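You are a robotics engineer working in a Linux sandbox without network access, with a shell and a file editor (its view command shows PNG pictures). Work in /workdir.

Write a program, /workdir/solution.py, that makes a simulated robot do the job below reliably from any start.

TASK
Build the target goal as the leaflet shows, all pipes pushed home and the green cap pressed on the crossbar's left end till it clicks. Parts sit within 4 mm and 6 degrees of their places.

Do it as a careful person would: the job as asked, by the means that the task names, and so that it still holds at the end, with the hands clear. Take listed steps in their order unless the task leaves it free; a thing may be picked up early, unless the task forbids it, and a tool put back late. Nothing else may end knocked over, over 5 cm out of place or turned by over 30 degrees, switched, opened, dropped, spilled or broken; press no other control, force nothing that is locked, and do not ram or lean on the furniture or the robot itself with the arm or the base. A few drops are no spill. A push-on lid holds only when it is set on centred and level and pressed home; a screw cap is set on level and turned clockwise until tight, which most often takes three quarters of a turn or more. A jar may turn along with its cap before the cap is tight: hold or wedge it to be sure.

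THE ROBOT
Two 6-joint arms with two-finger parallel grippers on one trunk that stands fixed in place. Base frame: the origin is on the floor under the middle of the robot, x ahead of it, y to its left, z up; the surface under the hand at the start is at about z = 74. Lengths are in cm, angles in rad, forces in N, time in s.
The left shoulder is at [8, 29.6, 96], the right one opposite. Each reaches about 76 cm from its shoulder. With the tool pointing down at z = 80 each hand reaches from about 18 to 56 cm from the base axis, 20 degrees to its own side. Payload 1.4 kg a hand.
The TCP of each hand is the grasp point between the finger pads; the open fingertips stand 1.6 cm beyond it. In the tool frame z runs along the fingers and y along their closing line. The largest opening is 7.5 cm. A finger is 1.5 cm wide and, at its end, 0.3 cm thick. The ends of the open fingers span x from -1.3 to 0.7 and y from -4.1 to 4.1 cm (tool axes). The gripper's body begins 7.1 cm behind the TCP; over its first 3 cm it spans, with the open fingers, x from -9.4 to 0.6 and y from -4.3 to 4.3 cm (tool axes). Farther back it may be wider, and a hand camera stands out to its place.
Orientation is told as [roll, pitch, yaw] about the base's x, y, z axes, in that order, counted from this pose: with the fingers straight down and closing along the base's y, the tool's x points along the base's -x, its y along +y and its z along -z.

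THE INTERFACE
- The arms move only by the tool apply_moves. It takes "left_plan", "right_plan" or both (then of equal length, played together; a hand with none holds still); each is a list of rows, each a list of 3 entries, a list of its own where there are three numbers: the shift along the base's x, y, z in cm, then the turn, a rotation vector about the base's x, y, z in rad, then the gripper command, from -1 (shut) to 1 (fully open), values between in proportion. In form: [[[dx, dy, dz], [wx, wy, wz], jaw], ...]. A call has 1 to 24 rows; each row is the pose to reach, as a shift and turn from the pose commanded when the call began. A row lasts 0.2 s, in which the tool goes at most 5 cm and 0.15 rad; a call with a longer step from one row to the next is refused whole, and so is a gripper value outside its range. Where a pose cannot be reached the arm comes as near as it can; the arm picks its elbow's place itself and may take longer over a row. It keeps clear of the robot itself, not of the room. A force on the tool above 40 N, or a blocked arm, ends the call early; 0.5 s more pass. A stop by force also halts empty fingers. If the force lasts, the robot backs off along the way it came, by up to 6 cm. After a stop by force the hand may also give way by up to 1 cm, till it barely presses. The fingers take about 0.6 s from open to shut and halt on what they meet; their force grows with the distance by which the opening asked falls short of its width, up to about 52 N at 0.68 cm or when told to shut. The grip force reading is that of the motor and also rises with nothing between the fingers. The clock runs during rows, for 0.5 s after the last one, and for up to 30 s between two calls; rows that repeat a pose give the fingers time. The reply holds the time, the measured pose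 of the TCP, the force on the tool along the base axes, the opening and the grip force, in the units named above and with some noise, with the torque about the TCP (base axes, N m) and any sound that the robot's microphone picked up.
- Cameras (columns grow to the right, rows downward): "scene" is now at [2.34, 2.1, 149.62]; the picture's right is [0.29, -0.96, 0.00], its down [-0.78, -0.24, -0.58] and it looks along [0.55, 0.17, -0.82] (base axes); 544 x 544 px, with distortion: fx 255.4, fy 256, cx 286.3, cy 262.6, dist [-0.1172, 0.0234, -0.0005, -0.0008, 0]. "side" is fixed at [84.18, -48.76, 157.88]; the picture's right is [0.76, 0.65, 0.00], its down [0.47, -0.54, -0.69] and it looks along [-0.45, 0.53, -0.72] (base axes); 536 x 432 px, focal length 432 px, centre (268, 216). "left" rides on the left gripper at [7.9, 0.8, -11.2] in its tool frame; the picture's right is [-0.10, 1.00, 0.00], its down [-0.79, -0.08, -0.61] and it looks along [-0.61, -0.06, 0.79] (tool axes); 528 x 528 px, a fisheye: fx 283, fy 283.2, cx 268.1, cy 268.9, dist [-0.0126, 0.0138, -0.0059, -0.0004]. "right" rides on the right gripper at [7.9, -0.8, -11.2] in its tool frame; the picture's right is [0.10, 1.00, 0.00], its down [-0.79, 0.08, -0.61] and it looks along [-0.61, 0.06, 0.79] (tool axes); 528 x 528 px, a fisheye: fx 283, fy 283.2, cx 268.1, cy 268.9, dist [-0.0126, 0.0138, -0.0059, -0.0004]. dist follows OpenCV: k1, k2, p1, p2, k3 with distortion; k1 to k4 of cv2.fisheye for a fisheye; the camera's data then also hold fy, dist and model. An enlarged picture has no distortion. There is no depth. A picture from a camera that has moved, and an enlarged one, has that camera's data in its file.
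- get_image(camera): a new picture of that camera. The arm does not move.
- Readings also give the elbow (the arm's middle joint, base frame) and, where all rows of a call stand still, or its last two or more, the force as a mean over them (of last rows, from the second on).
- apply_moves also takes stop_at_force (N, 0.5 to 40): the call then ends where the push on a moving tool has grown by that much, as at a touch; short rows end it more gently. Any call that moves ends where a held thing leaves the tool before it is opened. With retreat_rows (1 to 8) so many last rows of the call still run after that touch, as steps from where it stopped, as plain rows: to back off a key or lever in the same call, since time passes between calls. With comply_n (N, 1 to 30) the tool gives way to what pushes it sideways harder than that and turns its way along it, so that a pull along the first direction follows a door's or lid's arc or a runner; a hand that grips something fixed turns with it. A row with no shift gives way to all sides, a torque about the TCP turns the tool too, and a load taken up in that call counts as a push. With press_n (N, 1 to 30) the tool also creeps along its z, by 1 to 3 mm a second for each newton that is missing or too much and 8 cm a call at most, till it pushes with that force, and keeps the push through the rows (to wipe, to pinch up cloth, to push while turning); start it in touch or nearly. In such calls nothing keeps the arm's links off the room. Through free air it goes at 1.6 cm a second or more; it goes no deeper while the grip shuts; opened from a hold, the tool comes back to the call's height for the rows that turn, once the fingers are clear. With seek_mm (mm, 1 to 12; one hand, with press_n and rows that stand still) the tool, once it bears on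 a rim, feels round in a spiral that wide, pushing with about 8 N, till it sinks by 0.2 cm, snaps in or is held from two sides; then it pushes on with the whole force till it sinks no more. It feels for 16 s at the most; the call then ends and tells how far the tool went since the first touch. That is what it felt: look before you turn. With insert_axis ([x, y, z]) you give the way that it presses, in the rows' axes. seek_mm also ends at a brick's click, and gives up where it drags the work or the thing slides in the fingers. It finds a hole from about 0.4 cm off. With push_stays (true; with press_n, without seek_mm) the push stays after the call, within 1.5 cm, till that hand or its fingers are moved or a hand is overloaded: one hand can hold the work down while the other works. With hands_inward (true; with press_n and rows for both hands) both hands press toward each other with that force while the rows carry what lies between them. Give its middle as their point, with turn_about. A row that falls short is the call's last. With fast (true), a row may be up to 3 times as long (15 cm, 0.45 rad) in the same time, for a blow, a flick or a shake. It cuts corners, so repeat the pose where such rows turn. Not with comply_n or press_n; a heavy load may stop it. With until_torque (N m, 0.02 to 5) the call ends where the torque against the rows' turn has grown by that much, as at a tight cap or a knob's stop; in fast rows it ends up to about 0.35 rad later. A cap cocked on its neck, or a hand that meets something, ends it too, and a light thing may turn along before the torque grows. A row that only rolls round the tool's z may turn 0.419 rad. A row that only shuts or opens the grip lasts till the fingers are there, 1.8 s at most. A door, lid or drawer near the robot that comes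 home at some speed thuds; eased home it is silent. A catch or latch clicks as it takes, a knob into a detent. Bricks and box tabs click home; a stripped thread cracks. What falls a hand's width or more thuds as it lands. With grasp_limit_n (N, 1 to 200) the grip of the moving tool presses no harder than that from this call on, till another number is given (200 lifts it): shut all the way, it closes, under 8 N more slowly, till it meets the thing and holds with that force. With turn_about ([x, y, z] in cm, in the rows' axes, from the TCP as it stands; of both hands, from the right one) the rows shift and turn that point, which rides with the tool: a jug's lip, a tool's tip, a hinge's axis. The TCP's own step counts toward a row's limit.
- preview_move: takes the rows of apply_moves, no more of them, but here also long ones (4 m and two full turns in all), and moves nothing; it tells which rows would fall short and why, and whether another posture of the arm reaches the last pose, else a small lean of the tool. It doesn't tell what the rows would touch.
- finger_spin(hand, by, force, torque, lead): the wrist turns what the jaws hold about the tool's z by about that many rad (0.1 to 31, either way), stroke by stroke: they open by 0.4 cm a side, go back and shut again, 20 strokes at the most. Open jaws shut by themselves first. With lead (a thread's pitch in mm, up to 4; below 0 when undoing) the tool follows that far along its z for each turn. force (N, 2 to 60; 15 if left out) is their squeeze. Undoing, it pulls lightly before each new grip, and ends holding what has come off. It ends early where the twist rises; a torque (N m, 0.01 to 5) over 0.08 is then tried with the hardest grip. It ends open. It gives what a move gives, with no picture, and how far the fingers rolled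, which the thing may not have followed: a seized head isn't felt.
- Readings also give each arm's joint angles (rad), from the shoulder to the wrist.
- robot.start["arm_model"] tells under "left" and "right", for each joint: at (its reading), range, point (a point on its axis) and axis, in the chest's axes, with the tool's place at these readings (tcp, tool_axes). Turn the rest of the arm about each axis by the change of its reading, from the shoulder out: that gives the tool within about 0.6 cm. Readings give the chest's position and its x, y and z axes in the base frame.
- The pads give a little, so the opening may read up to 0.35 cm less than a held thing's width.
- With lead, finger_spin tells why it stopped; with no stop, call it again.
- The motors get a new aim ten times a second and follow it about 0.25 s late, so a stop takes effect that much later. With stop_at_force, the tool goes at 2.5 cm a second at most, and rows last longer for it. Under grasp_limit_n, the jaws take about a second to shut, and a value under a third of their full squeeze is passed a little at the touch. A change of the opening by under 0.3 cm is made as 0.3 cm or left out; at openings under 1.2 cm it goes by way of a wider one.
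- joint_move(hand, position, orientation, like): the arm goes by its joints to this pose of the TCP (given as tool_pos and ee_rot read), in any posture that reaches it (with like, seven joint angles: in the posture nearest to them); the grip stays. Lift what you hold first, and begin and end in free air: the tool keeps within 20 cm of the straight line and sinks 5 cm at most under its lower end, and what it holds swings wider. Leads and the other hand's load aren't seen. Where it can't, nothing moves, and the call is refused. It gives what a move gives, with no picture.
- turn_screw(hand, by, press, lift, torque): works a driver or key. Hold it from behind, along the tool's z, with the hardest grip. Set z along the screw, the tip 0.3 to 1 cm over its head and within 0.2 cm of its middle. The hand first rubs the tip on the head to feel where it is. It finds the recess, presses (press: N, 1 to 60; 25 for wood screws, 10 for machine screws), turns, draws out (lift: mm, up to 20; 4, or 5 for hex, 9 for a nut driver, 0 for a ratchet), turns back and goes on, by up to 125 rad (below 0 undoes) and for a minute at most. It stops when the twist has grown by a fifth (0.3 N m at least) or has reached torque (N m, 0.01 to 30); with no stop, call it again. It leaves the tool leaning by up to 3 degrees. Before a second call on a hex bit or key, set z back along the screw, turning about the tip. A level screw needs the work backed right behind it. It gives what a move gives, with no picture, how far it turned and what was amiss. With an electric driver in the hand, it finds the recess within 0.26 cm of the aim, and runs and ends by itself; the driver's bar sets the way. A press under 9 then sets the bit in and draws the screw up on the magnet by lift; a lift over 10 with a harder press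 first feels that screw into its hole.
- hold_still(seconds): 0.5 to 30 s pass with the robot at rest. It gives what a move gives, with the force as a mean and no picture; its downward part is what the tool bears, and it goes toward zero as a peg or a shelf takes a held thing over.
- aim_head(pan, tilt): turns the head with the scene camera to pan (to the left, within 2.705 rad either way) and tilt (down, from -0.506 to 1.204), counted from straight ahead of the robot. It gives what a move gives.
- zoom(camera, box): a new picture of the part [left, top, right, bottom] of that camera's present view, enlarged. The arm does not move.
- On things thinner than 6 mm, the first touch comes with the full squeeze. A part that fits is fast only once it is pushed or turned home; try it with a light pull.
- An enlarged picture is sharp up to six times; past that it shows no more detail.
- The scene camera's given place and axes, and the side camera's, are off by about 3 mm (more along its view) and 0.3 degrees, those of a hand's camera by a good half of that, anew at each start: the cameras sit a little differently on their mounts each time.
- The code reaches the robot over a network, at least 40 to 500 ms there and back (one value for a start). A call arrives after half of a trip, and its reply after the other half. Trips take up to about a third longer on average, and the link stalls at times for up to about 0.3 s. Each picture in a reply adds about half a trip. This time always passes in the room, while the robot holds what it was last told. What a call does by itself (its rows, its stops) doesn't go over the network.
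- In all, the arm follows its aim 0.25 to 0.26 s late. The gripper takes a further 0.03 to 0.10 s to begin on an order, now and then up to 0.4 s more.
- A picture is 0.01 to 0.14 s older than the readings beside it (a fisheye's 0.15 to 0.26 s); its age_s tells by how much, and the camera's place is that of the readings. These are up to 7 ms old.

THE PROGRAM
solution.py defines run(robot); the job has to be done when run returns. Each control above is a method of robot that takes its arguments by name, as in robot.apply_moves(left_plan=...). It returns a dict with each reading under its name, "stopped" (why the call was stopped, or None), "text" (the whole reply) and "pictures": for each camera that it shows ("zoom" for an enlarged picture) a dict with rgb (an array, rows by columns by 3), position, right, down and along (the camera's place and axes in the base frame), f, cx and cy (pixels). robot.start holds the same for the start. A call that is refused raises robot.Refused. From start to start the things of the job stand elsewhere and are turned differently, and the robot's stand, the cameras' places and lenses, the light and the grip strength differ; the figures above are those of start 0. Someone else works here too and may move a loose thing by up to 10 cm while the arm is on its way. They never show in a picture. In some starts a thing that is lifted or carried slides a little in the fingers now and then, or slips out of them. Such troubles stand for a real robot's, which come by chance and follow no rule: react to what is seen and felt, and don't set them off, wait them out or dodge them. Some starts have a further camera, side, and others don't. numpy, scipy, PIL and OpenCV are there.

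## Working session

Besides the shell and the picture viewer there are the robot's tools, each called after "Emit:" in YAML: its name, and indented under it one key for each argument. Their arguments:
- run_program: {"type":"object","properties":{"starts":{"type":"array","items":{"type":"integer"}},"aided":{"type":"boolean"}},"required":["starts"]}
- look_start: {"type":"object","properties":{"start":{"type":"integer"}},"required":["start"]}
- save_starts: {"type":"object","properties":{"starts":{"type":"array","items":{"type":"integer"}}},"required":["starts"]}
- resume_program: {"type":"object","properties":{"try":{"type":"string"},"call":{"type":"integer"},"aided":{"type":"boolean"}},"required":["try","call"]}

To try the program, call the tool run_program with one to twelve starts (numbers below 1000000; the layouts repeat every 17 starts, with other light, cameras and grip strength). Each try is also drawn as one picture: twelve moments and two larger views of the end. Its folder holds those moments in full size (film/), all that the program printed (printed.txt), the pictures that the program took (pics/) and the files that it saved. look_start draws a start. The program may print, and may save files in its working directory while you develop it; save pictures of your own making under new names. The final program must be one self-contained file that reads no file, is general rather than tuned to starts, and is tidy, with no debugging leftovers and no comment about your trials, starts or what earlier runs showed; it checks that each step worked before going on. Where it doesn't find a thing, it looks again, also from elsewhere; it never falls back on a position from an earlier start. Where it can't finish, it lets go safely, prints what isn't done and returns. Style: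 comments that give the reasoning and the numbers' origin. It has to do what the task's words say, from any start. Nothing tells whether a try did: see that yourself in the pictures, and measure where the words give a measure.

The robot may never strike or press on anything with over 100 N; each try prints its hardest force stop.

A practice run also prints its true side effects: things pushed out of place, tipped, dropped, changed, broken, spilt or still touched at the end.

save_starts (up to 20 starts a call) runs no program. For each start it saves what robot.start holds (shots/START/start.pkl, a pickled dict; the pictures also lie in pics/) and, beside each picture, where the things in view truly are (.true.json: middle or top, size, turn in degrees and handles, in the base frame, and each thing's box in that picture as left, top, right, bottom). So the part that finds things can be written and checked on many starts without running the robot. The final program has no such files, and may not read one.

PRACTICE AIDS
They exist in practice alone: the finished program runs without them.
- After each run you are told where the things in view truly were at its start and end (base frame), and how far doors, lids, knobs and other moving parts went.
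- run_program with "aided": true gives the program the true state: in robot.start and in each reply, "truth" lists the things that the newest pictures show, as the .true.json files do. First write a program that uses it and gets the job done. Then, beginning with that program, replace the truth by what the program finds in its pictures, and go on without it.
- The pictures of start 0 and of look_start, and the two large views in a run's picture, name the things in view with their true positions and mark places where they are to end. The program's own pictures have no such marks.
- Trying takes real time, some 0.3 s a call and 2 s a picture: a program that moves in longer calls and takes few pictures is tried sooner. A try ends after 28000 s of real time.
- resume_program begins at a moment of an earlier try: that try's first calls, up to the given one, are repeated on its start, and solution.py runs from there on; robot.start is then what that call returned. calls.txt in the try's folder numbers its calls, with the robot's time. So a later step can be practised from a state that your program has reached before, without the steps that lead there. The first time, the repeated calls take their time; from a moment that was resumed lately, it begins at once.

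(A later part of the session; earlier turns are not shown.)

```bash
cd /workdir; ls runs | tail -15; for d in runs/036*; do echo $d; grep -E "SETB|LOST" $d/log.txt | cut -c1-220; grep -ci snap $d/log.txt; done
```

```text
029_start78
030_start78
031_start78
032_start78
033_start78
034_start78
035_start78
036_start103
036_start104
036_start105
036_start107
036_start108
036_start111
036_start114
036_start117
runs/036_start103
1336 #288 SETBACK a straight move is out of reach
1
runs/036_start104
2686 #687 LOST tee [ 26.85 -22.94  76.93]
2686 #687 SETBACK the tee is not where it was
1
runs/036_start105
1262 #291 LOST tee [ 57.95 -57.79  76.1 ]
3732 #954 SETBACK a straight move is out of reach
1
runs/036_start107
1
runs/036_start108
1288 #290 SETBACK a straight move is out of reach
2236 #606 SETBACK stopped in row 9 (left hand): the held thing left the tool; the commanded pose is now the measured one
2238 #608 LOST pad [41.59 41.12 83.85]
3051 #827 SETBACK the crossbar cannot be made out at its place
3499 #937 SETBACK stopped in row 9 (right hand): the held thing left the tool; the commanded pose is now the measured one
3501 #939 LOST green cap [31.78 -3.24 83.52]
4133 #988 SETBACK the arm fell short
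4232 #1004 SETBACK the green cap is the other way round
4942 #1163 SETBACK no hand can hold the tee
4975 #1174 SETBACK no hand can hold the tee
5651 #1329 SETBACK no hand can hold the tee
5685 #1341 SETBACK no hand can hold the tee
1
runs/036_start111
2555 #651 LOST tee [ 43.56 -28.39  76.95]
2555 #651 SETBACK the tee is not where it was
1
runs/036_start114
1349 #288 LOST black cap [ 45.56 -14.02  75.4 ]
1349 #288 SETBACK the black cap is not where it was
1386 #300 LOST black cap [ 48.14 -22.61  75.22]
1386 #300 SETBACK no way to bring the black cap to its place
1424 #311 LOST black cap [ 48.41 -22.28  75.11]
1424 #311 SETBACK no way to bring the black cap to its place
1738 #381 SETBACK the black cap is not home
2690 #660 SETBACK the arm fell short
4685 #1039 SETBACK the green cap does not go home
1
runs/036_start117
3622 #899 SETBACK stopped in row 8 (left hand): the held thing left the tool; the commanded pose is now the measured one
3623 #901 LOST green cap [28.79 -5.32 79.48]
1
```

```bash
cd /workdir; cat src/80_job.py
```

```text
# ======================================================================================
# Handling the parts.
# ======================================================================================

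TRIES = 8                    # for each step
FIRM, LIGHT = 32, 4          # N for push fits (they take up to about 25) and for loose ones


class Seat:
    """Where a part belongs. It goes in along its own -z and takes `force` N to go home.

    `mouths` lists for each opening or pipe end that it meets: the host, the point of the host,
    and the point of the part that arrives there when `depth` cm are still to go. `play` is how
    far off it may arrive. `halfway` is a seat on its way in, where it rests for a new grasp."""

    def __init__(self, frame, mouths, depth, force, play, axes=np.eye(3), hands=("left", "right"), halfway=None):
        self.frame, self.axes, self.hands, self.halfway = frame, axes, hands, halfway
        self.depth, self.force, self.play = depth, force, play
        self.hosts, self.points, tips = zip(*mouths)
        self.tips = np.array(tips, float)
        self.entry = depth + np.ptp(self.tips[:, 2])     # the way to go at the very first mouth

    @property
    def mouths(self):
        return np.array([apply(host.pose, point) for host, point in zip(self.hosts, self.points)])

    @property
    def pose(self):
        R, mouths = self.frame.pose[:3, :3] @ self.axes, self.mouths
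        R = rot(swing(R @ (self.tips[-1] - self.tips[0]), mouths[-1] - mouths[0])) @ R
        return pose(mouths.mean(axis=0), R) @ shift(-self.tips.mean(axis=0) - self.depth * Z)

    @property
    def lift(self):
        return self.pose[:3, 2] * (self.entry + 2.5)

    def offset(self, part):
        """The part's shift and turn from its place, in the seat's axes."""
        T = inv(self.pose) @ part.pose
        return T[:3, 3], swing(Z, T[:3, 2]) if part.round else rotvec(T[:3, :3])

    def height(self, part):
        return self.offset(part)[0][2]

    def engages(self, part, lead=-0.2):
        """Whether the part is past the first mouth, or less than `lead` short of it."""
        place, tilt = self.offset(part)
        return part.known and -2 < place[2] < self.entry + lead and norm(place[:2]) < 3 and norm(tilt) < 0.2

    def bears(self, part):
        """Whether the part is in far enough to be let go; a push fit grips after about 0.5 cm."""
        enough = min(self.depth - 0.7, np.inf if self.force == FIRM else 1.5)
        return self.engages(part) and (self.halfway or self).height(part) < enough

    def in_line(self, part, height, aside=(0, 0)):
        """The part's pose when it is lined up and has this far to go."""
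        goal = self.pose @ shift((*aside, height))
        if part.round:
            goal[:3, :3] = rot(swing(part.pose[:3, 2], goal[:3, 2])) @ part.pose[:3, :3]
        return goal


class Worker(Planner):
    seat = None              # the one that is being filled
    trouble = None           # what went wrong in the last try

    def review(self, view):
        """Checks in a view from the head that things are where they were."""
        for part, result in self.orient(view, self.known).items():
            if result.share <= FITS and part.parent is None and self.in_sight(view, part) > 0.6:
                if self.measure(part, ["scene"]).share <= FITS:
                    part.lose()

    def survey(self):
        """Looks over the whole table with the head's camera for whatever is missing."""
        for arm in self.arms:
            self.park(arm)
        tiles = [self.snap("scene", [(45, y, TRAY)], 35) for y in (38, 0, -38)]
        for view in tiles:
            self.review(view)
        if not self.leaflet.known:       # its drawings could be taken for parts
            self.search(self.leaflet, [self.snap("scene")], 0.5)
        self.search_all(self.pieces, tiles)

    def overlook(self, arm, point, avoid):
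        """Looks at a stretch of the table from a hand, which also teaches the arm's errors."""
        if self.face(arm, point, avoid, lowest=89):
            self.orient(self.snap(arm.name), self.known)
            if not all(part.known for part in self.pieces):
                distance = norm(point - arm.camera.pose[:3, 3])
                self.search_all(self.pieces, [self.snap(arm.name, [point], 0.48 * distance)])

    def find(self, parts):
        """Makes sure that these parts are known: looks from the head, then from the hands."""
        if not all(part.known for part in self.pieces):
            self.survey()
        spots = [np.array([x, y, TRAY]) for x in (30, 55) for y in (48, 24, 1, -1, -24, -48)]
        for part in parts:
            last = part.centre
            for spot in sorted(spots, key=lambda spot: norm(spot - last)):
                if not part.known:
                    arm = self.left if spot[1] > 0 else self.right
                    self.park(self.other(arm))
                    self.overlook(arm, spot, spot - self.scene.pose[:3, 3])
            if not part.known:
                raise Setback(f"the {part.name} is nowhere to be seen")

    def check_grip(self, arm):
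        """Measures how a part sits in the fingers, between which it may have slid or swung."""
        if not arm.holds():
            raise Setback(f"the {arm.part.name} has slipped out")
        arm.part.unsettle(0.5)
        self.locate([self.snap(arm.name)], arm.part)

    def measure(self, part, cameras):
        """Looks at the whole of a part, and returns its Fit."""
        part.unsettle(0.5)
        return self.locate([self.snap(name, apply(part.pose, part.skin), 3.5) for name in cameras], part)

    def tell_ends(self, cap, arm):
        """A cap's outline is the same either way round, but its bore is about half as bright as the
        rim around it, whereas its dome is nearly even."""
        view = self.snap(arm.name, [cap.centre], 5)
        sight = unit(apply(inv(cap.pose), view.eye) - cap.middle)
        dome_expected = sight[2] > 0
        rings = np.array([apply(cap.pose, dome_expected * CAP_HEIGHT * Z + r * ROUND[:, :3, 0]) for r in (0.85, 1.28)])
        seen = self.visible(arm.camera, rings[1], [cap])
        if abs(sight[2]) > 0.33 and seen.mean() > 0.5:
            darker = np.median(np.subtract(*sample(view.shades["black"], view.pixels(rings[:, seen]))))
            if (darker > 0.28) if dome_expected else (darker < 0.12):
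                cap.relabel(turn(Y * np.pi, cap.middle))
                raise Setback(f"the {cap.name} is the other way round")

    def reach(self, arm, part, grasp):
        """Brings the open fingers around a part."""
        part.tried.append(grasp.tool)
        arm.jaw = min(grasp.width + FINGER_ROOM, FULL_OPENING)
        self.travel(arm, arm.posture_for(backed(part.pose @ grasp.tool)))
        # Without the giver's view, an error between the hands would be taken for a shift in its fingers.
        cameras = [arm.name, part.holder.name] if part.holder else [arm.name]
        for attempt in range(5):
            result = self.measure(part, cameras[:1] if attempt else cameras)
            if result.share < ABSENT and not (attempt or part.parent):
                part.lose()
                raise Setback(f"the {part.name} is not where it was")
            if "cap" in part.name and part.was_lost and result.share > FITS:
                self.tell_ends(part, arm)
            tool = part.pose @ grasp.tool
            if part.parent is None:          # keep the fingertips off the table
                lowest = apply(tool, fingers_skin(round(arm.jaw, 1)))[:, 2].min()
                tool = shift(Z * max(self.floor(part) + 0.25 - lowest, 0)) @ tool
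            distance, angle = gap(arm.hand.pose, tool)
            if distance < 0.12 + 0.06 * attempt and angle < 2 * DEG:
                return
            if distance * attempt > 2.4 and part.holder:     # one hand is only pushing the other away
                break
            if not attempt and gap(arm.hand.pose, backed(tool))[0] > 0.5:
                self.glide(arm, backed(tool))
            self.glide(arm, tool, 1.0)
        if gap(arm.hand.pose, tool)[0] > 0.8:
            raise Setback(f"something keeps the fingers from the {part.name}")

    def close(self, arm, part, grasp):
        self.grip(arm, 0, part.kind.squeeze)
        arm.width, arm.anchor = grasp.width, arm.motors
        if not arm.holds():
            if part.hints:       # something else may have been taken for it
                part.lose()
            raise Setback(f"the fingers missed the {part.name}")
        part.attach(arm.hand)
        part.holder, arm.part = arm, part
        part.hints, part.refuted = [], []
        if part.fitted:          # the goal holds it, and the hand gives way
            part.loosen(0.1, 0)
            return
        # The closing fingers centre the part and square it up between their pads.
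        part.loosen((0.05, 0.3, 0.05), np.array([2, 0.7, 2]) * DEG, arm.hand.pose)
        marks = apply(grasp.tool, [(0, 0, 0), (3, 0, 0), (0, 0, 3)])
        part.pin(marks * Z if part.round else marks, arm.hand, Y, 0, 0.06)
        part.as_grasped = part.value

    def let_go(self, arm):
        """Opens the fingers and draws the hand back."""
        part, arm.part = arm.part, None
        if part and part.holder is arm:
            part.holder = None
            part.attach(self.frame if part.fitted else None)
        self.grip(arm, arm.opening + FINGER_ROOM)
        self.glide(arm, backed(arm.hand.pose))

    def pick(self, part, arm, grasp, twin):
        self.park(self.other(arm))
        part.relabel(twin)
        self.reach(arm, part, grasp)
        self.close(arm, part, grasp)
        self.glide(arm, shift(self.lift(part)) @ arm.hand.pose, 0.8)
        self.check_grip(arm)

    def hand_over(self, part, posture, grasp, twin):
        giver, taker = part.holder, self.other(part.holder)
        self.park(taker)
        self.travel(giver, posture)
        part.relabel(twin)
        self.reach(taker, part, grasp)
        self.close(taker, part, grasp)
        self.let_go(giver)
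        self.check_grip(taker)
        self.park(giver)

    def put(self, part, spot):
        arm = part.holder
        self.travel(arm, arm.posture_for(shift(3 * Z) @ spot @ inv(part.value)))
        self.check_grip(arm)
        self.glide(arm, spot @ inv(part.value), 0.5)
        self.let_go(arm)

    def bring(self, part, seat):
        """Gets a part into a hand that can fit it."""
        for _ in range(8):
            action, *details = self.route(part, seat)
            if action == "fit":
                return part.relabel(inv(details[0]))
            {"pick": self.pick, "pass": self.hand_over, "put": self.put}[action](part, *details)
        raise Setback(f"no grasp of the {part.name} suits its place")

    def steer(self, part, goal, lever, slant):
        """Makes a small move of a held part. Each joint that moves adds its scatter, so only
        those are used that are worth it. A turn counts like the shift that it gives at `lever`;
        an error along the goal's z counts less, and `slant` skews that direction."""
        arm, T = part.holder, part.pose
        weights = np.diag([1, 1, 0.3, lever, lever, 0.5 if part.round else lever])
        weights[:2, 2] = -slant
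        weights = weights @ np.kron(np.eye(2), goal[:3, :3].T)
        J = weights @ arm.twists(arm.q, T[:3, 3])
        miss = weights @ np.r_[goal[:3, 3] - T[:3, 3], rotvec(goal[:3, :3] @ T[:3, :3].T)]
        options = []
        for used in itertools.product((0, 1), repeat=6):
            K = J * used
            step = np.linalg.solve(K.T @ K + 0.3 * np.eye(6), K.T @ miss)
            options.append((np.sum((miss - K @ step) ** 2) + np.sum((K * SCATTER) ** 2) / 2, tuple(step)))
        _, step = min(options[1:])
        step = np.clip(step, np.minimum(arm.low + 0.04 - arm.q, 0), np.maximum(arm.high - 0.04 - arm.q, 0))
        self.follow(arm, np.linspace(arm.q, arm.q + step, int(norm(step * LEVERS) / 0.4) + 2)[1:])

    def watch(self, part, seat, cameras):
        """Looks at a held part and the mouths of its seat; tells whether both were made out."""
        goal = [other for other in self.known if other.fitted]
        for other in goal[1:]:
            other.unsettle(0.3)
        stretch = np.outer((-2, np.clip(seat.height(part) - seat.depth + 1.5, 4, 7)), seat.pose[:3, 2])
        views = [self.snap(name, mouth + stretch, 2.5) for name, mouth in itertools.product(cameras, seat.mouths)]
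        around = [item for view in views for item in self.orient(view, goal).items()]
        hosts = [item for item in around if item[0] in seat.hosts] or around     # the part may hide them
        result = overall(self.refit(views, [part], part.unsettle).values())
        return result.points and result.share > FITS and any(seen.share > FITS for _, seen in hosts)

    @staticmethod
    def sweep(part, seat, force):
        """The bodies of an arm that has a part home, and where its command lies when it pushes.
        The robot refuses a command that would bring the arms together, even if it is only a push."""
        arm = part.holder
        home = arm.posture_for(seat.in_line(part, 0) @ inv(part.value))
        way, at = -seat.pose[:3, 2], seat.pose[:3, 3]
        strain = min(force, arm.strength(home, way, at)) * arm.strain(home, way, at)
        return [body for share in (0, 0.5, 1) for body in arm.bodies(home + share * strain)]

    def post_helper(self, part, seat, force):
        """Sends the other hand to watch the seat; returns the names of the cameras to use."""
        arm, helper, mouth = part.holder, self.other(part.holder), seat.mouths[0]
        if helper.part:
            return [arm.name, "scene"]
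        if helper is self.right:
            mouth = seat.mouths[-1]
        # A hand doesn't see the far end of the crossbar that it holds.
        cameras = [arm.name, "scene"] if part.name == "crossbar" else [arm.name]
        sights = [mouth - self.cameras[name].pose[:3, 3] for name in cameras]
        if not self.face(helper, mouth, sights, self.sweep(part, seat, force)):
            self.park(helper)
            return [arm.name, "scene"]
        self.orient(self.snap(helper.name), self.known)
        return cameras + [helper.name]

    def enter(self, part, seat, cameras):
        """Lines a held part up just short of a mouth and puts it in."""
        arm = part.holder
        lever = max(4.0, norm(seat.tips, axis=1).max())
        pokes = 0
        for attempt in range(16):
            if not self.watch(part, seat, cameras):
                part.rewind()
                if not self.watch(part, seat, cameras):
                    raise Setback(f"the {part.name} cannot be made out at its place")
            place, tilt = seat.offset(part)
            height = place[2] - seat.depth
            # A push fit takes only 0.1 to 0.4 cm freely.
            if height < (-0.1 if pokes > 1 and seat.force == FIRM else -0.2) and norm(place[:2]) < 0.3:
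< truncated lines 297-333 >
...e(self, part, seat, least):
        """Raises the push whenever the part stops, till it stands at its full depth under well
        more than it took to move it, and eases off again."""
        way, at = seat.pose[:3, 2], seat.pose[:3, 3]
        strength = min(arm.strength(arm.q, way, at) for arm in self.arms if arm.part)
        force, moved_at, most = 4, 4, min(seat.force, strength)
        for _ in range(30):
            before = seat.height(part)
            self.press(part, seat, force)
            # At full strength the links bend by about 1.3 cm, which the readings take for depth.
            to_go = seat.height(part) + 1.3 * force / strength
            if self.clicked:
                break
            if before - seat.height(part) > 0.5 and before > -0.3:
                moved_at = force
            elif force >= most or to_go < 0.3 and force >= max(moved_at + 8, least):
                break
            else:
                force = min(force + 4, most)
        self.press(part, seat, force / 4)
        self.press(part, seat, 0)

    def take_hold(self, part, arms, away, push, to_go=0.0):
        """Grips a part that is on the goal, ready to push it so far against the direction `away`."""
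        obstacles, home = self.obstacles(skip=[part]), shift(-to_go * away) @ part.pose
        options = [(*self.stance(arm, part, grasp, home, (to_go + 0.5) * away, obstacles, 0, 0.07, push), arm, grasp)
                   for arm in arms for grasp in self.useful_grasps(part)]
        # A grasp near the outer end leaves the most room, also for the other hand.
        _, twin, arm, grasp = min(options, key=lambda o: o[0] - 0.1 * apply(home, o[3].tool[:3, 3] * Z) @ away)
        if twin is None:
            raise Setback(f"no hand can hold the {part.name}")
        if not self.other(arm).part:
            self.park(self.other(arm))
        grasp = grasp._replace(tool=twin @ grasp.tool)
        self.reach(arm, part, grasp)
        self.close(arm, part, grasp)

    def inspect(self, part, seat, cameras):
        """Checks that a part that has been let go sits in its place, well within 4 mm and 6 degrees."""
        # Its end was hard to see between the fingers, so its depth is measured anew.
        part.loosen((0.1, 0.1, 0.3 + abs(seat.height(part)) / 2), 1 * DEG, seat.pose)
        if self.measure(part, cameras).share < ABSENT:
            part.lose()
            raise Setback(f"the {part.name} is not where it was put")
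        place, tilt = seat.offset(part)
        # A target that has tipped against the side of its slot is worth one more try.
        most_tilt = 2.7 if "target" in part.name and not self.setbacks else 5
        if place[2] > 0.25 or norm(place[:2]) > 0.45 or norm(tilt) > most_tilt * DEG:
            raise Setback(f"the {part.name} is not home")

    def insert(self, part, seat):
        """Takes a part from wherever it is, perhaps half way in, as far into a seat as it goes freely.
        Returns the names of the cameras that show it there."""
        axis, host = seat.pose[:3, 2], seat.hosts[0]
        if not seat.engages(part):
            self.bring(part, seat)
        elif not part.holder:
            hands = [arm for arm in self.arms if arm.name in seat.hands]
            self.take_hold(part, hands, axis, seat.force, max(seat.height(part), 0))
        arm = part.holder
        if not seat.engages(part):
            if not host.holder:
                self.park(self.other(arm))
            # In a new posture the hand may be 2 cm off, so it stops farther out if it can.
            tool = shift(seat.lift) @ seat.pose @ inv(part.value)
            far, near = arm.posture_for(shift(1.5 * axis) @ tool), arm.posture_for(tool)
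            self.travel(arm, far if arm.leeway(far) > 0.05 else near)
        # The crossbar slides freely in the tees, so the other hand holds it against the cap.
        if host.name == "crossbar" and not host.holder:
            self.take_hold(host, [self.other(arm)], -axis, seat.force)
        for other in self.known:
            if other.parent is self.frame:
                other.unsettle()
        self.check_grip(arm)
        cameras = self.post_helper(part, seat, LIGHT)
        if seat.height(part) > seat.depth - 0.2:
            self.enter(part, seat, cameras)
        if seat.force < FIRM:
            self.slide(part, seat, 0)
        return cameras

    def install(self, part, seat):
        """Takes a part all the way home, and checks that it stays there."""
        if seat.halfway and not seat.engages(part):
            self.insert(part, seat.halfway)
            if not seat.bears(part):
                raise Setback(f"the {part.name} sticks")
            self.let_go(part.holder)
        cameras = self.insert(part, seat)
        arm, helper, host = part.holder, self.other(part.holder), seat.hosts[0]
        if self.clearance(helper, helper.q[None], helper.jaw, self.sweep(part, seat, seat.force))[0, 0] < 1.8:
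            cameras = self.post_helper(part, seat, seat.force)
        if seat.force:
            self.push_home(part, seat, FIRM if host.holder or self.setbacks else 0)
        arm.hand.loosen(0.1, 0.3 * DEG)
        self.measure(part, cameras)
        if not seat.bears(part) or host.holder and not self.clicked:
            raise Setback(f"the {part.name} does not go home")
        self.let_go(arm)
        self.inspect(part, seat, cameras)
        part.fitted = True
        part.attach(self.frame)
        if host.holder:
            self.let_go(host.holder)

    def lean(self, top):
        """How far the part on top of a post is from standing over the post's socket."""
        place = apply(inv(self.frame.pose), top.centre)
        return self.frame.pose[:3, :2] @ (place[:2] - np.sign(place[:2]) * (HALF_DEPTH, HALF_WIDTH))

    def gauge(self, top, arms, avoid=None):
        """Looks at a post from these hands, and returns its lean. Given a direction to avoid, each
        hand first goes to look across it, or across the other's line of sight."""
        goal, middle = [part for part in self.known if part.fitted], top.centre - 8 * Z
        for part in goal[1:]:
            part.loosen((0.15, 0.15, 0.02), 0.6 * DEG, shift(part.centre))
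        for arm in arms:
            if not top.holder:
                self.park(self.other(arm))
            if avoid is None or self.face(arm, middle, avoid, lowest=84):
                self.orient(self.snap(arm.name), goal)
                self.orient(self.snap(arm.name, [middle], 11), goal)
                avoid = None if avoid is None else middle - arm.camera.pose[:3, 3]
        return self.lean(top)

    def straighten(self, top):
        """A post can lean by 3 degrees in its socket and stays as it was last pushed, which may take
        its top over 4 mm from its place. It is eased back by a pull that grows till it moves."""
        nearest_first = sorted(self.arms, key=lambda arm: arm.side * (self.frame.centre - top.centre)[1])
        for _ in range(3):
            if norm(self.gauge(top, nearest_first, X)) < 0.2:
                return
            self.take_hold(top, self.arms, Z, push=0)
            arm, pull, frame_at = top.holder, np.zeros(3), self.frame.centre
            self.gauge(top, [self.other(arm)], self.lean(top))
            # The arm's play and bending read like a move of the post, so the cameras have the last word.
            for _ in range(6):
                if norm(self.lean(top)) < 0.1 or norm(pull) > 8 or norm(self.frame.centre - frame_at) > 0.5:
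                    break
                for _ in range(8):
                    if norm(self.lean(top)) > 0.05:
                        pull -= 0.3 * unit(self.lean(top))
                        self.send({arm: [arm.aim(arm.anchor) + arm.strain(arm.q, pull, top.centre)] * 2})
                self.gauge(top, self.arms)
            self.let_go(arm)

    def withdraw(self, part, seat):
        """Draws a held part back from a seat that it didn't go into, as far as the arm can."""
        if self.measure(part, [part.holder.name, "scene"]).share < ABSENT:
            part.rewind()
            self.measure(part, [part.holder.name, "scene"])
        with contextlib.suppress(Setback):
            self.slide(part, seat, seat.entry + 2.5)
        if "cap" in part.name and part.was_lost:     # its ends look alike, so it may be the other one
            part.relabel(turn(Y * np.pi, part.middle))

    def recover(self):
        """After a setback: notes what has slipped out, and gets both arms free to move."""
        seat = self.seat
        for arm in self.arms:
            if arm.part:
                self.grip(arm, 0, arm.part.kind.squeeze)      # this also ends any push
        for arm in self.arms:
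            part = arm.part
            if part and part.holder is arm and not part.fitted:
                if not arm.holds():
                    part.lose()
                    part.hints.append(seat.pose)
                elif not seat.bears(part):
                    if seat.engages(part, 2):
                        self.withdraw(part, seat)
                    continue
            if arm.jaw == 0:
                self.let_go(arm)

    def persist(self, action, *details):
        """Carries out one step, trying again after each setback; tells whether it worked."""
        self.clicked = False
        for self.setbacks in range(TRIES):
            try:
                if self.trouble:
                    self.recover()
                action(*details)
                self.trouble = None
                return True
            except (Setback, self.robot.Refused, ValueError) as trouble:     # the last from a degenerate fit
                self.trouble = str(trouble) or "a call was refused"
        print("Giving up:", self.trouble)
        return False

    def add(self, name, seat):
        """Looks whether things have been moved, and fits the nearest part of that name."""
        self.seat = seat
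        like = [part for part in self.parts if part.name == name and not part.fitted]
        self.review(self.snap("scene", [part.centre for part in self.pieces], 10))
        self.find([self.frame] + like)
        self.install(min(like, key=lambda part: (not part.holder, norm(part.centre - seat.mouths[0]))), seat)

    def prepare(self):
        """Finds all parts, and lets each hand see them from two sides."""
        self.read(self.robot.aim_head(pan=0.0, tilt=1.0))
        self.snap("scene")
        self.find(self.pieces)
        for arm in self.arms:
            self.orient(self.snap(arm.name), self.known)
            for aside, avoid in ((0, X), (27, Y)):
                self.overlook(arm, self.frame.centre + arm.side * aside * Y + 3 * Z, avoid)
            self.park(arm)
        self.find(self.pieces)

    def fitted(self, name):
        """The parts of that name on the goal, from left to right."""
        return sorted((p for p in self.parts if p.name == name and p.fitted), key=lambda p: -p.centre[1])

    def steps(self):
        """The leaflet's steps in order: yields a part's name and its seat."""
        frame, fitted, origin = self.frame, self.fitted, np.zeros(3)

        def sockets(name, x):
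            for y in (HALF_WIDTH, -HALF_WIDTH):
                yield name, Seat(frame, [(frame, (x, y, SOCKET_TOP), origin)], SOCKET_TOP - SOCKET_FLOOR, FIRM, 0.08)

        def posts(name, host, length, depth, force, play):
            for pipe in fitted(host):
                yield name, Seat(frame, [(pipe, length * Z, origin)], depth, force, play)

        yield from sockets("short pipe", HALF_DEPTH)
        tops = [(pipe, SHORT * Z, y * Y) for pipe, y in zip(fitted("short pipe"), (HALF_WIDTH, -HALF_WIDTH))]
        yield "net", Seat(frame, tops, SOCKET_FLOOR + SHORT - SOCKET_TOP, LIGHT, 0.12)
        yield from posts("black cap", "short pipe", SHORT, CAP_DEPTH, FIRM, 0.08)
        # The tall target goes in last, as it would be in the way of the hand.
        for colour, y in (("yellow", SLOT_PITCH), ("orange", -SLOT_PITCH), ("blue", 0)):
            yield colour + " target", Seat(frame, [(frame, (SLOT_X, y, SLOT_TOP), origin)], SLOT_TOP - PLATE, 8, 0.06)
        yield from sockets("long pipe", -HALF_DEPTH)
        yield from posts("pad", "long pipe", LONG, SOCKET_FLOOR + LONG - SOCKET_TOP, LIGHT, 0.12)
        yield from posts("tee", "long pipe", LONG, TEE_DEPTH, FIRM, 0.08)
        # No one grasp spans the crossbar's whole way, so it is let go where it balances in the right tee.
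        # It is never pushed, as that would tip the posts.
        (left, right), mouth, along = fitted("tee"), (0, -TEE_HALF, TEE_AXIS), rot(X * np.pi / 2)
        halfway = Seat(frame, [(right, mouth, origin)], BAR_BALANCE + TEE_HALF, 0, 0.12, along, ["right"])
        barrels = [(left, mouth, origin), (right, mouth, 2 * HALF_WIDTH * Z)]
        yield "crossbar", Seat(frame, barrels, BAR_SHAFT - 2 * HALF_WIDTH, 0, 0.12, along, ["right"], halfway)
        free_end = (fitted("crossbar")[0], origin, origin)
        yield "green cap", Seat(frame, [free_end], CAP_DEPTH, FIRM, 0.08, along.T, ["left"])

    def set_down(self, part):
        """Lays a held part on a free spot of the table, if need be just as it hangs in the hand."""
        arm, obstacles = part.holder, self.obstacles(skip=[part])
        held = Grasp(inv(part.value), arm.width, 0)
        hanging = [pose(R=tool_axes(0, pitch)) @ part.value for pitch in (0, 0.5)]
        self.park(self.other(arm))
        for rest in part.kind.rests + hanging:
            for spot in self.free_spots(part, rest):
                _, twin = self.stance(arm, part, held, spot, 3 * Z, obstacles, TABLE, 0.07)
                if twin is not None:
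                    return self.put(part, spot @ twin)
        raise Setback(f"no place to set the {part.name} down")

    def stand_back(self):
        """Empties both hands and draws them back."""
        for arm in self.arms:
            if arm.part:
                self.set_down(arm.part)
        for arm in self.arms:
            self.park(arm)

    def missing(self):
        """The names of the parts that were never fitted, or that the head no longer sees on the goal."""
        view = self.snap("scene", [self.frame.centre + 8 * Z], 22)
        results = self.orient(view, self.known)
        gone = [part for part, result in results.items() if result.share < ABSENT and self.in_sight(view, part) > 0.6]
        return [part.name for part in self.pieces if not part.fitted or part in gone]


def run(robot):
    worker = Worker(robot)
    if worker.persist(worker.prepare) and all(worker.persist(worker.add, *step) for step in worker.steps()):
        for top in worker.fitted("black cap") + worker.fitted("tee"):
            worker.persist(worker.straighten, top)
    if not worker.persist(worker.stand_back):
        print("The hands may not be clear.")
    missing = worker.missing()
    print("Not fitted: " + ", ".join(missing) if missing else "The goal is built, and the green cap has clicked.")
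```

```bash
cd /workdir; cat lg.sh; W=200 ./lg.sh 036_start108 1130 1180 | tail -80
```

```text
#!/bin/bash
# lg.sh run [from-call] [to-call] [pattern]
awk -v a=${2:-0} -v b=${3:-99999} '{n=substr($2,2)+0; if($2!~/^#/)n=last; last=n; if(n>=a&&n<=b)print}' /workdir/runs/$1*/log.txt | grep -E "${4:-STEP|route|OFFSET|press|END|REPLY|grip|SETB|Error}" | sed -e 's/gates.*//' -e 's/  */ /g' -e 's/^ *[0-9]* #/#/' | cut -c1-${W:-150}
#1151 grip left (4.68,) 4.67 0.0
#1163 SETBACK no hand can hold the tee
#1174 SETBACK no hand can hold the tee
```

```bash
cd /workdir; ls runs/036_start108 | head -30; ls runs/036_start108 | wc -l; cat devtail.py | head -150
```

```text
calls.pkl
calls.txt
cp_0026.pkl
cp_0074.pkl
cp_0131.pkl
cp_0204.pkl
cp_0247.pkl
cp_0321.pkl
cp_0364.pkl
cp_0407.pkl
cp_0452.pkl
cp_0500.pkl
cp_0549.pkl
cp_0594.pkl
cp_0682.pkl
cp_0730.pkl
cp_0785.pkl
cp_0922.pkl
cp_1045.pkl
film
film.png
leaflet.jpg
log.txt
ov_0009.jpg
ov_0012.jpg
ov_0015.jpg
ov_0018.jpg
ov_0021.jpg
ov_0024.jpg
ov_0027.jpg
618
# ---------------------------------------------------------------- development only
import pickle,sys,os,time,types,io,glob,traceback,shutil
from PIL import Image
np.set_printoptions(precision=2,suppress=True,linewidth=200)
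_G=globals()
class _P(pickle.Pickler):
    def persistent_id(s,o):
        if isinstance(o,type) and _G.get(o.__name__) is o: return o.__name__
        if isinstance(o,Tap): return 'TAP'
def _load(f,tap):
    u=pickle.Unpickler(open(f,'rb')); u.persistent_load=lambda n: tap if n=='TAP' else _G[n]; return u.load()
_LOG=[None];_T0=time.time()
def log(*a):
    if _LOG[0] is None: _LOG[0]=open('log.txt','w')
    print('%4d'%(time.time()-_T0),'#%d'%Tap.n,*a,file=_LOG[0],flush=True)
class Tap:
    n=0
    def __init__(s,r): s.r=r; s.start=r.start; s.Refused=r.Refused; s.calls=[]; s.truth={}
    def __getattr__(s,name):
        def f(**k):
            t=time.time()
            try: r=getattr(s.r,name)(**k)
            except s.Refused as e: log('  REPLY REFUSED',str(e)[:200]); raise
            Tap.n+=1
            d=dict(r); d['pictures']={a:{x:y for x,y in v.items() if x!='rgb'} for a,v in r.get('pictures',{}).items()}
            s.calls.append((Tap.n,name,k,d,time.time()-t)); s.last=r
            odd=[l for l in r['text'].split('\n')[1:] if not l.startswith(('left_','right_','chest','head','left joints','right joints','stops so far'))]
            if name not in('zoom','get_image') and (odd or r['stopped']): log('  REPLY',odd,r['stopped'])
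            return r
        return f
def checkpoint(job,tag):
    _P(open('cp_%04d.pkl'%Tap.n,'wb')).dump((job,Tap.n,tag)); log('CHECKPOINT',tag)
def overlay(view,sets,k=1):
    im=np.ascontiguousarray(np.clip(view.rgb,0,255).astype(np.uint8))
    for e in sets:
        if not len(e): continue
        off,w=e.match(2.5)
        for p,o,ww in zip(e.uv,off,w):
            cv2.circle(im,tuple(np.round(p*8).astype(int).tolist()),6,(0,255,0) if ww>0 and abs(o)<1.2 else (255,0,255),-1,cv2.LINE_AA,3)
    return im
def wrap(cls,name,before=None,after=None):
    if not hasattr(cls,name): return
    f=getattr(cls,name)
    def g(s,*a,**k):
        c=before(s,*a,**k) if before else None
        t=time.time(); r=f(s,*a,**k)
        if after: after(s,r,c,time.time()-t,*a,**k)
        return r
    setattr(cls,name,g)
def _refit(s,r,c,dt,views,parts,*a,**k):
    if QUIET[0] or not r: return
    cams=[[n for n,c in s.cameras.items() if c is v.camera][0] for v in views]
    log('  view',*['%s%d'%(c[0],v.f[0]) for c,v in zip(cams,views)],'n%d'%(NS[0]-c),' '.join('%s:%d/%d'%(p.name.replace(' ','')[:6],v[0]*100,v[1]*100) for p,v in r.items()))
    for view in views:
        b=s.blockers(view.camera)
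        if len(parts)==1 or view.f[0]<300 or cams[0]=='scene': Image.fromarray(overlay(view,[Edges(view,p,[x[1:] for x in b if x[0] is not p]) for p in s.known if view.shows(view.pixels(apply(p.pose,p.skin))).any()])).save('ov_%04d.jpg'%view.n,quality=88)
NS=[0]
wrap(Room,'study',before=lambda *a:NS.__setitem__(0,NS[0]+1))
wrap(Room,'refit',before=lambda *a:NS[0],after=_refit)
wrap(Room,'snap',after=lambda s,r,*a,**k:setattr(r,'n',Tap.n))
QUIET=[0]
def _sb(s,part,*a): QUIET[0]=1; SC.clear()
def _sa(s,r,c,dt,part,*a): QUIET[0]=0; log('search',part.name,part.known,part.centre,'z',part.pose[:3,2],np.array(SC),'%.0fs'%dt)
SC=[]
wrap(Room,'search',_sb,_sa); wrap(Room,'suppose',after=lambda s,r,*a:SC.append(r))
wrap(Part,'lose',before=lambda s:log('LOST',s.name,s.centre))
def _sbinit(s,*a): log('SETBACK',*a); SB.append(Tap.n); Exception.__init__(s,*a)
Setback.__init__=_sbinit
def gname(g):
    R=g.tool[:3,:3]; return 'at%s z%s x%s w%.1f'%(g.tool[:3,3].round(1),R[:,2].round(1),R[:,0].round(1),g.width)
def _route(s,r,c,dt,part,*a):
    log('route',part.name,part.centre,r[0],r[1].name if r[0]=='pick' else '',gname(r[2]) if r[0] in('pick','pass') else '','%.1fs'%dt)
wrap(Planner,'route',after=_route)
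MOVES=[]
def _follow(s,r,c,dt,arm,post,*a,**k):
    post=np.atleast_2d(post); e=arm.q-post[-1]; MOVES.append((arm.name,c,post,arm.q,arm.motors,arm.weight(arm.q),Tap.n))
    log('  move',arm.name,len(post),arm.hand.pose[:3,3],'err',arm.hand.pose[:3,3]-arm.tool_at(post[-1])[:3,3],'dq',((post[-1]-c[0])*1e3).round().astype(int),'e',(e*1e3).round().astype(int),'F',arm.force.round(0))
wrap(Rig,'follow',before=lambda s,arm,*a,**k:(arm.q,arm.motors,arm.slack),after=_follow)
wrap(Rig,'grip',after=lambda s,r,c,dt,arm,*a,**k:log('  grip',arm.name,a,arm.opening,s.robot.last[arm.name+'_grip_force']))
def from_truth(job,truth):
    names={'goal frame':'frame','post pad':'pad','tee fitting':'tee','slip cap':'black cap','net panel':'net'}
    for t in truth:
        n=names.get(t['name'],t['name']);c=np.array(t['centre']);R=rot(Z*(t['yaw']+90)*DEG)
        T=pose(c,R@rot(-Y*90*DEG))@shift(-Z*t['size'][2]/2) if t['tilt']>45 else pose((c[0],c[1],t['foot_top_z'][0]),R)
        p=[p for p in job.parts if p.name==n and not p.known][0]
        p.place(T);p.loosen((.1,.1,.03),(.001,.001,.5*DEG),shift(c));p.known=True
    job.note_stands()
def side(job,point,half=14):
    c=job.robot.start['pictures'].get('side')
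    if c is None: return
    l=apply(inv(camera_pose(c)),point); u,v=Lens(c).project(l[None])[0]; h=int(half*c['f']/l[2]); u=int(np.clip(u,h,536-h));v=int(np.clip(v,h,432-h))
    Image.fromarray(job.robot.zoom(camera='side',box=[u-h,v-h,u+h,v+h])['pictures']['zoom']['rgb']).save('ov_%04d.jpg'%Tap.n)
def finish(job):
    try: job.persist(job.stand_back)
    except Exception: log(traceback.format_exc())
    m=job.missing(); truth_report(job); log('DONE',m); print('missing',m,'setbacks',SB)
SB=[]
def run(robot):
    tap=Tap(robot)
    try:
        shutil.copy('/workdir/solution.py','solution_used.py')
        if robot.start.get('clock',1)>0:
            job,Tap.n,tag=_load(open('/workdir/resume.txt').read().strip(),tap)
            tap.start=pickle.load(open(os.path.dirname(open('/workdir/resume.txt').read().strip())+'/start.pkl','rb'))
        else: job,tag=None,None
        pickle.dump(tap.start,open('start.pkl','wb'))
        experiment(tap,job,tag)
    except Exception: log(traceback.format_exc()); print(traceback.format_exc()[-150:])
    finally: pickle.dump((tap.calls,MOVES),open('calls.pkl','wb'))
def _doubt(self, frame, other=None):
    G = adjoint(inv(frame)) @ (self.motion() - (0 if other is None else other.motion()))
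    return np.sqrt(np.maximum(np.diag(G @ self.belief.P @ G.T), 0))
Node.doubt=_doubt
def _watch(s,r,c,dt,part,seat,*a,**k):
    o=seat.offset(part); log('OFFSET',o[0],o[1]/DEG,'gates',seat.depth,'doubt',part.doubt(part.pose,seat.hosts[0])*sigmas(1,1/DEG))
wrap(Worker,'watch',after=_watch)
def _press(s,r,c,dt,part,seat,force,*a,**k):
    o=seat.offset(part); log('  press',force,'F',part.holder.force.round(1),o[0],o[1]/DEG,part.holder.opening)
wrap(Worker,'press',after=_press)
def truth_report(job):
    """believed against true places, frame axes"""
    t=job.robot.last.get('truth')
    if not t: return
    names={'goal frame':'frame','post pad':'pad','tee fitting':'tee','slip cap':'black cap','net panel':'net'}
    fr=[x for x in t if x['name']=='goal frame']
    if not fr: return
    c=np.array(fr[0]['centre']); F=pose((c[0],c[1],74),rot(Z*(fr[0]['yaw']+90)*DEG))
    log('TRUE frame',c,fr[0]['yaw'],fr[0]['tilt'],'believed',job.frame.pose[:3,3])
    for p in job.parts[2:]:
        if p.fitted:
            xs=[x for x in t if names.get(x['name'],x['name'])==p.name]
            if xs:
                x=min(xs,key=lambda x:norm(np.array(x['centre'])-p.centre))
                log('TRUE',p.name,apply(inv(F),x['centre']),'yaw %.1f tilt %.1f'%(x['yaw']-fr[0]['yaw'],x['tilt']),np.array(x['foot_top_z'])-74,'believed',apply(inv(job.frame.pose),p.centre),rotvec((inv(job.frame.pose)@p.pose)[:3,:3])/DEG)
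wrap(Worker,'inspect',after=lambda s,r,c,dt,part,seat,*a:log('END',seat.offset(part)[0],seat.offset(part)[1]/DEG))
wrap(Worker,'gauge',after=lambda s,r,c,dt,top,*a:log('GAUGE',top.name,r))
```

```bash
cd /workdir; for n in 103 104 105 107 108 111 114 117; do echo == $n; W=200 ./lg.sh 036_start$n 0 9999 "GAUGE|SETB|DONE|snap" | tail -n 60 | awk '/snap/{f=1} f' | sed -e 's/GAUGE//' | tr '\n' ' ' | cut -c1-2500; echo; done
```

```text
== 103
#967 REPLY ['heard: snap'] None #990  black cap [ 0.06 0.06 -0. ] #1000  black cap [ 0.13 0.08 -0. ] #1011  tee [-0.33 0.06 0. ] #1023  tee [-0.23 0.01 0. ] #1035  tee [-0.25 0.03 0. ] #1047  tee [-0.1 -0. 0. ] #1061  tee [-0.06 -0.05 0. ] #1071  tee [-0.19 0.35 0. ] #1085  tee [-0.14 0.32 0. ] #1097  tee [-0.2 0.35 0. ] #1109  tee [-0.19 0.31 0. ] #1121  tee [-0.04 0.11 0. ] #1129  tee [ 0.05 -0.05 -0. ] #1143  tee [-0.03 -0.11 0. ] #1146 DONE [] 

== 104
#930 REPLY ['heard: snap'] None #953  black cap [ 0.07 0.01 -0. ] #963  black cap [ 0.07 0.03 -0. ] #972  tee [ 0.06 0.17 -0. ] #982  tee [ 0.02 0.24 -0. ] #994  tee [-0.04 0.26 -0. ] #1006  tee [ 0.03 0.17 -0. ] #1018  tee [ 0.03 0.18 -0. ] #1030  tee [ 0.04 0.13 -0. ] #1037  tee [ 0.06 0.03 -0. ] #1051  tee [ 0.01 0.09 -0. ] #1054 DONE [] 

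== 105
#949 REPLY ['heard: snap'] None #954 SETBACK a straight move is out of reach #1002  black cap [ 0.03 0.05 -0. ] #1011  black cap [ 0.02 0.02 -0. ] #1021  tee [-0.12 0.15 0. ] #1031  tee [-0.01 0.24 -0. ] #1044  tee [-0.11 0.19 -0. ] #1053  tee [ 0.11 0.11 -0. ] #1065  tee [ 0.11 0.1 -0. ] #1074  tee [ 0.12 0.08 -0. ] #1083  tee [ 0.01 -0.03 0. ] #1096  tee [-0.02 0.01 0. ] #1099 DONE [] 

== 107
#908 REPLY ['heard: snap'] None #931  black cap [ 0.05 0.06 -0. ] #941  black cap [ 0.09 0.04 -0. ] #951  tee [ 0.04 -0.5 -0. ] #963  tee [-0.02 -0.49 0. ] #975  tee [-0.03 -0.45 0. ] #987  tee [ 0.01 -0.36 -0. ] #999  tee [-0.05 -0.2 0. ] #1008  tee [-0.06 -0.02 0. ] #1022  tee [ 0.04 -0.05 -0. ] #1031  tee [-0.47 0.23 0. ] #1043  tee [-0.13 0.23 0. ] #1055  tee [-0.15 0.15 0. ] #1067  tee [-0.15 0.13 0. ] #1079  tee [-0.14 0.2 0. ] #1091  tee [-0.14 0.2 0. ] #1101  tee [-0.07 -0.15 0. ] #1113  tee [-0.11 -0.15 0. ] #1126  tee [-0.09 -0.16 0. ] #1129 DONE [] 

== 108
#1034 REPLY ['heard: snap'] None #1057  black cap [ 0.05 -0.07 -0. ] #1067  black cap [ 0.11 -0.04 -0. ] #1078  tee [-0.41 0.08 0. ] #1092  tee [-0.19 0.04 0. ] #1104  tee [-0.21 0.08 0. ] #1113  tee [-0.12 0.12 0. ] #1125  tee [-0.08 0.06 0. ] #1132  tee [-0.17 -0.03 0. ] #1138  tee [-0.31 -0.14 0. ] #1150  tee [-0.37 -0.34 0. ] #1163  tee [-0.09 -0.43 -0. ] #1163 SETBACK no hand can hold the tee #1174  tee [ 0.36 -0.29 -0. ] #1174 SETBACK no hand can hold the tee #1186  tee [ 0.3 -0.19 -0. ] #1200  tee [ 0.39 -0.3 -0. ] #1212  tee [ 0.41 -0.23 -0. ] #1224  tee [ 0.16 -0.22 -0. ] #1236  tee [-0.06 -0.32 -0. ] #1247  tee [-0.01 -0.07 -0. ] #1260  tee [-0.07 0.2 0. ] #1272  tee [-0.19 0.14 0. ] #1284  tee [-0.13 0.16 0. ] #1293  tee [-0.17 0.09 0. ] #1305  tee [-0.07 0.01 0. ] #1319  tee [ 0.04 0.05 -0. ] #1329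  tee [-0.62 -1.51 0. ] #1329 SETBACK no hand can hold the tee #1341  tee [-0.63 -1.51 0. ] #1341 SETBACK no hand can hold the tee #1353  tee [-0.55 -1.47 0. ] #1368  tee [-0.1 0.14 0. ] #1380  tee [ 0.13 0.07 -0. ] #1392  tee [ 0.15 0.07 -0. ] #1400  tee [ 0.18 0.08 -0. ] #1409  tee [ 0.03 0.05 -0. ] #1422  tee [-0.08 0.09 0. ] #1425 DONE [] 

== 111
#951 REPLY ['heard: snap'] None #974  black cap [ 0.06 -0.01 -0. ] #984  black cap [ 0.11 -0.01 -0. ] #994  tee [-0.21 0.04 0. ] #1008  tee [-0.21 0.04 0. ] #1020  tee [-0.28 -0.04 0. ] #1032  tee [-0.1 -0.03 0. ] #1038  tee [-0.07 -0.03 0. ] #1052  tee [ 0.11 0.01 -0. ] #1063  tee [-0.44 0.58 0. ] #1080  tee [ 0.03 0.25 -0. ] #1092  tee [ 0.22 0.2 -0. ] #1104  tee [ 0.21 0.16 -0. ] #1114  tee [ 0.13 0.04 -0. ] #1119  tee [ 0.09 0.02 -0. ] #1133  tee [-0. -0.11 0. ] #1136 DONE [] 

== 114
#1095 REPLY ['heard: snap'] None #1118  black cap [ 0.07 0.04 -0. ] #1128  black cap [ 0.11 -0.07 -0. ] #1139  tee [ 0.08 -0.1 -0. ] #1149  tee [ 0.07 0.18 -0. ] #1152 DONE [] 

== 117
#955 REPLY ['heard: snap'] None #978  black cap [ 0.05 -0.04 -0. ] #987  black cap [ 0.08 0.01 -0. ] #998  tee [-0.22 -0.02 0. ] #1012  tee [-0.26 0. 0. ] #1024  tee [-0.28 0.08 0. ] #1036  tee [-0.23 0.08 0. ] #1045  tee [ 0.05 -0.02 -0. ] #1059  tee [ 0.14 -0.13 -0. ] #1069  tee [-0.31 0.17 0. ] #1084  tee [-0.43 0.17 0. ] #1096  tee [-0.45 0.04 0. ] #1108  tee [-0.44 -0.01 0. ] #1120  tee [-0.43 0.13 0. ] #1132  tee [-0.45 0.25 0. ] #1145  tee [-0.18 0.24 0. ] #1162  tee [-0.23 0.38 -0. ] #1174  tee [-0.32 0.09 0. ] #1186  tee [-0.3 0.08 0. ] #1198  tee [-0.3 0.06 0. ] #1210  tee [-0.49 0.12 0. ] #1222  tee [-0.6 0.25 0. ] #1235  tee [-0.03 0.3 -0. ] #1254  tee [ 0.43 0.09 -0. ] #1266  tee [ 0.39 0.07 -0. ] #1278  tee [-0.01 -0.02 0. ] #1285 DONE [] 
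```

```bash
cd /workdir; ls runs/036_start108 | grep -v -E "^ov_|^cp_"; cat runs/036_start108/printed.txt; tail -3 runs/036_start108/calls.txt | cut -c1-200
```

```text
calls.pkl
calls.txt
film
film.png
leaflet.jpg
log.txt
pics
printed.txt
solution.py
solution_used.py
start.pkl
missing [] setbacks [290, 606, 827, 937, 988, 1004, 1163, 1174, 1329, 1341]
1423 2792.2 s apply_moves
1424 2796.3 s apply_moves
1425 2796.4 s zoom
```

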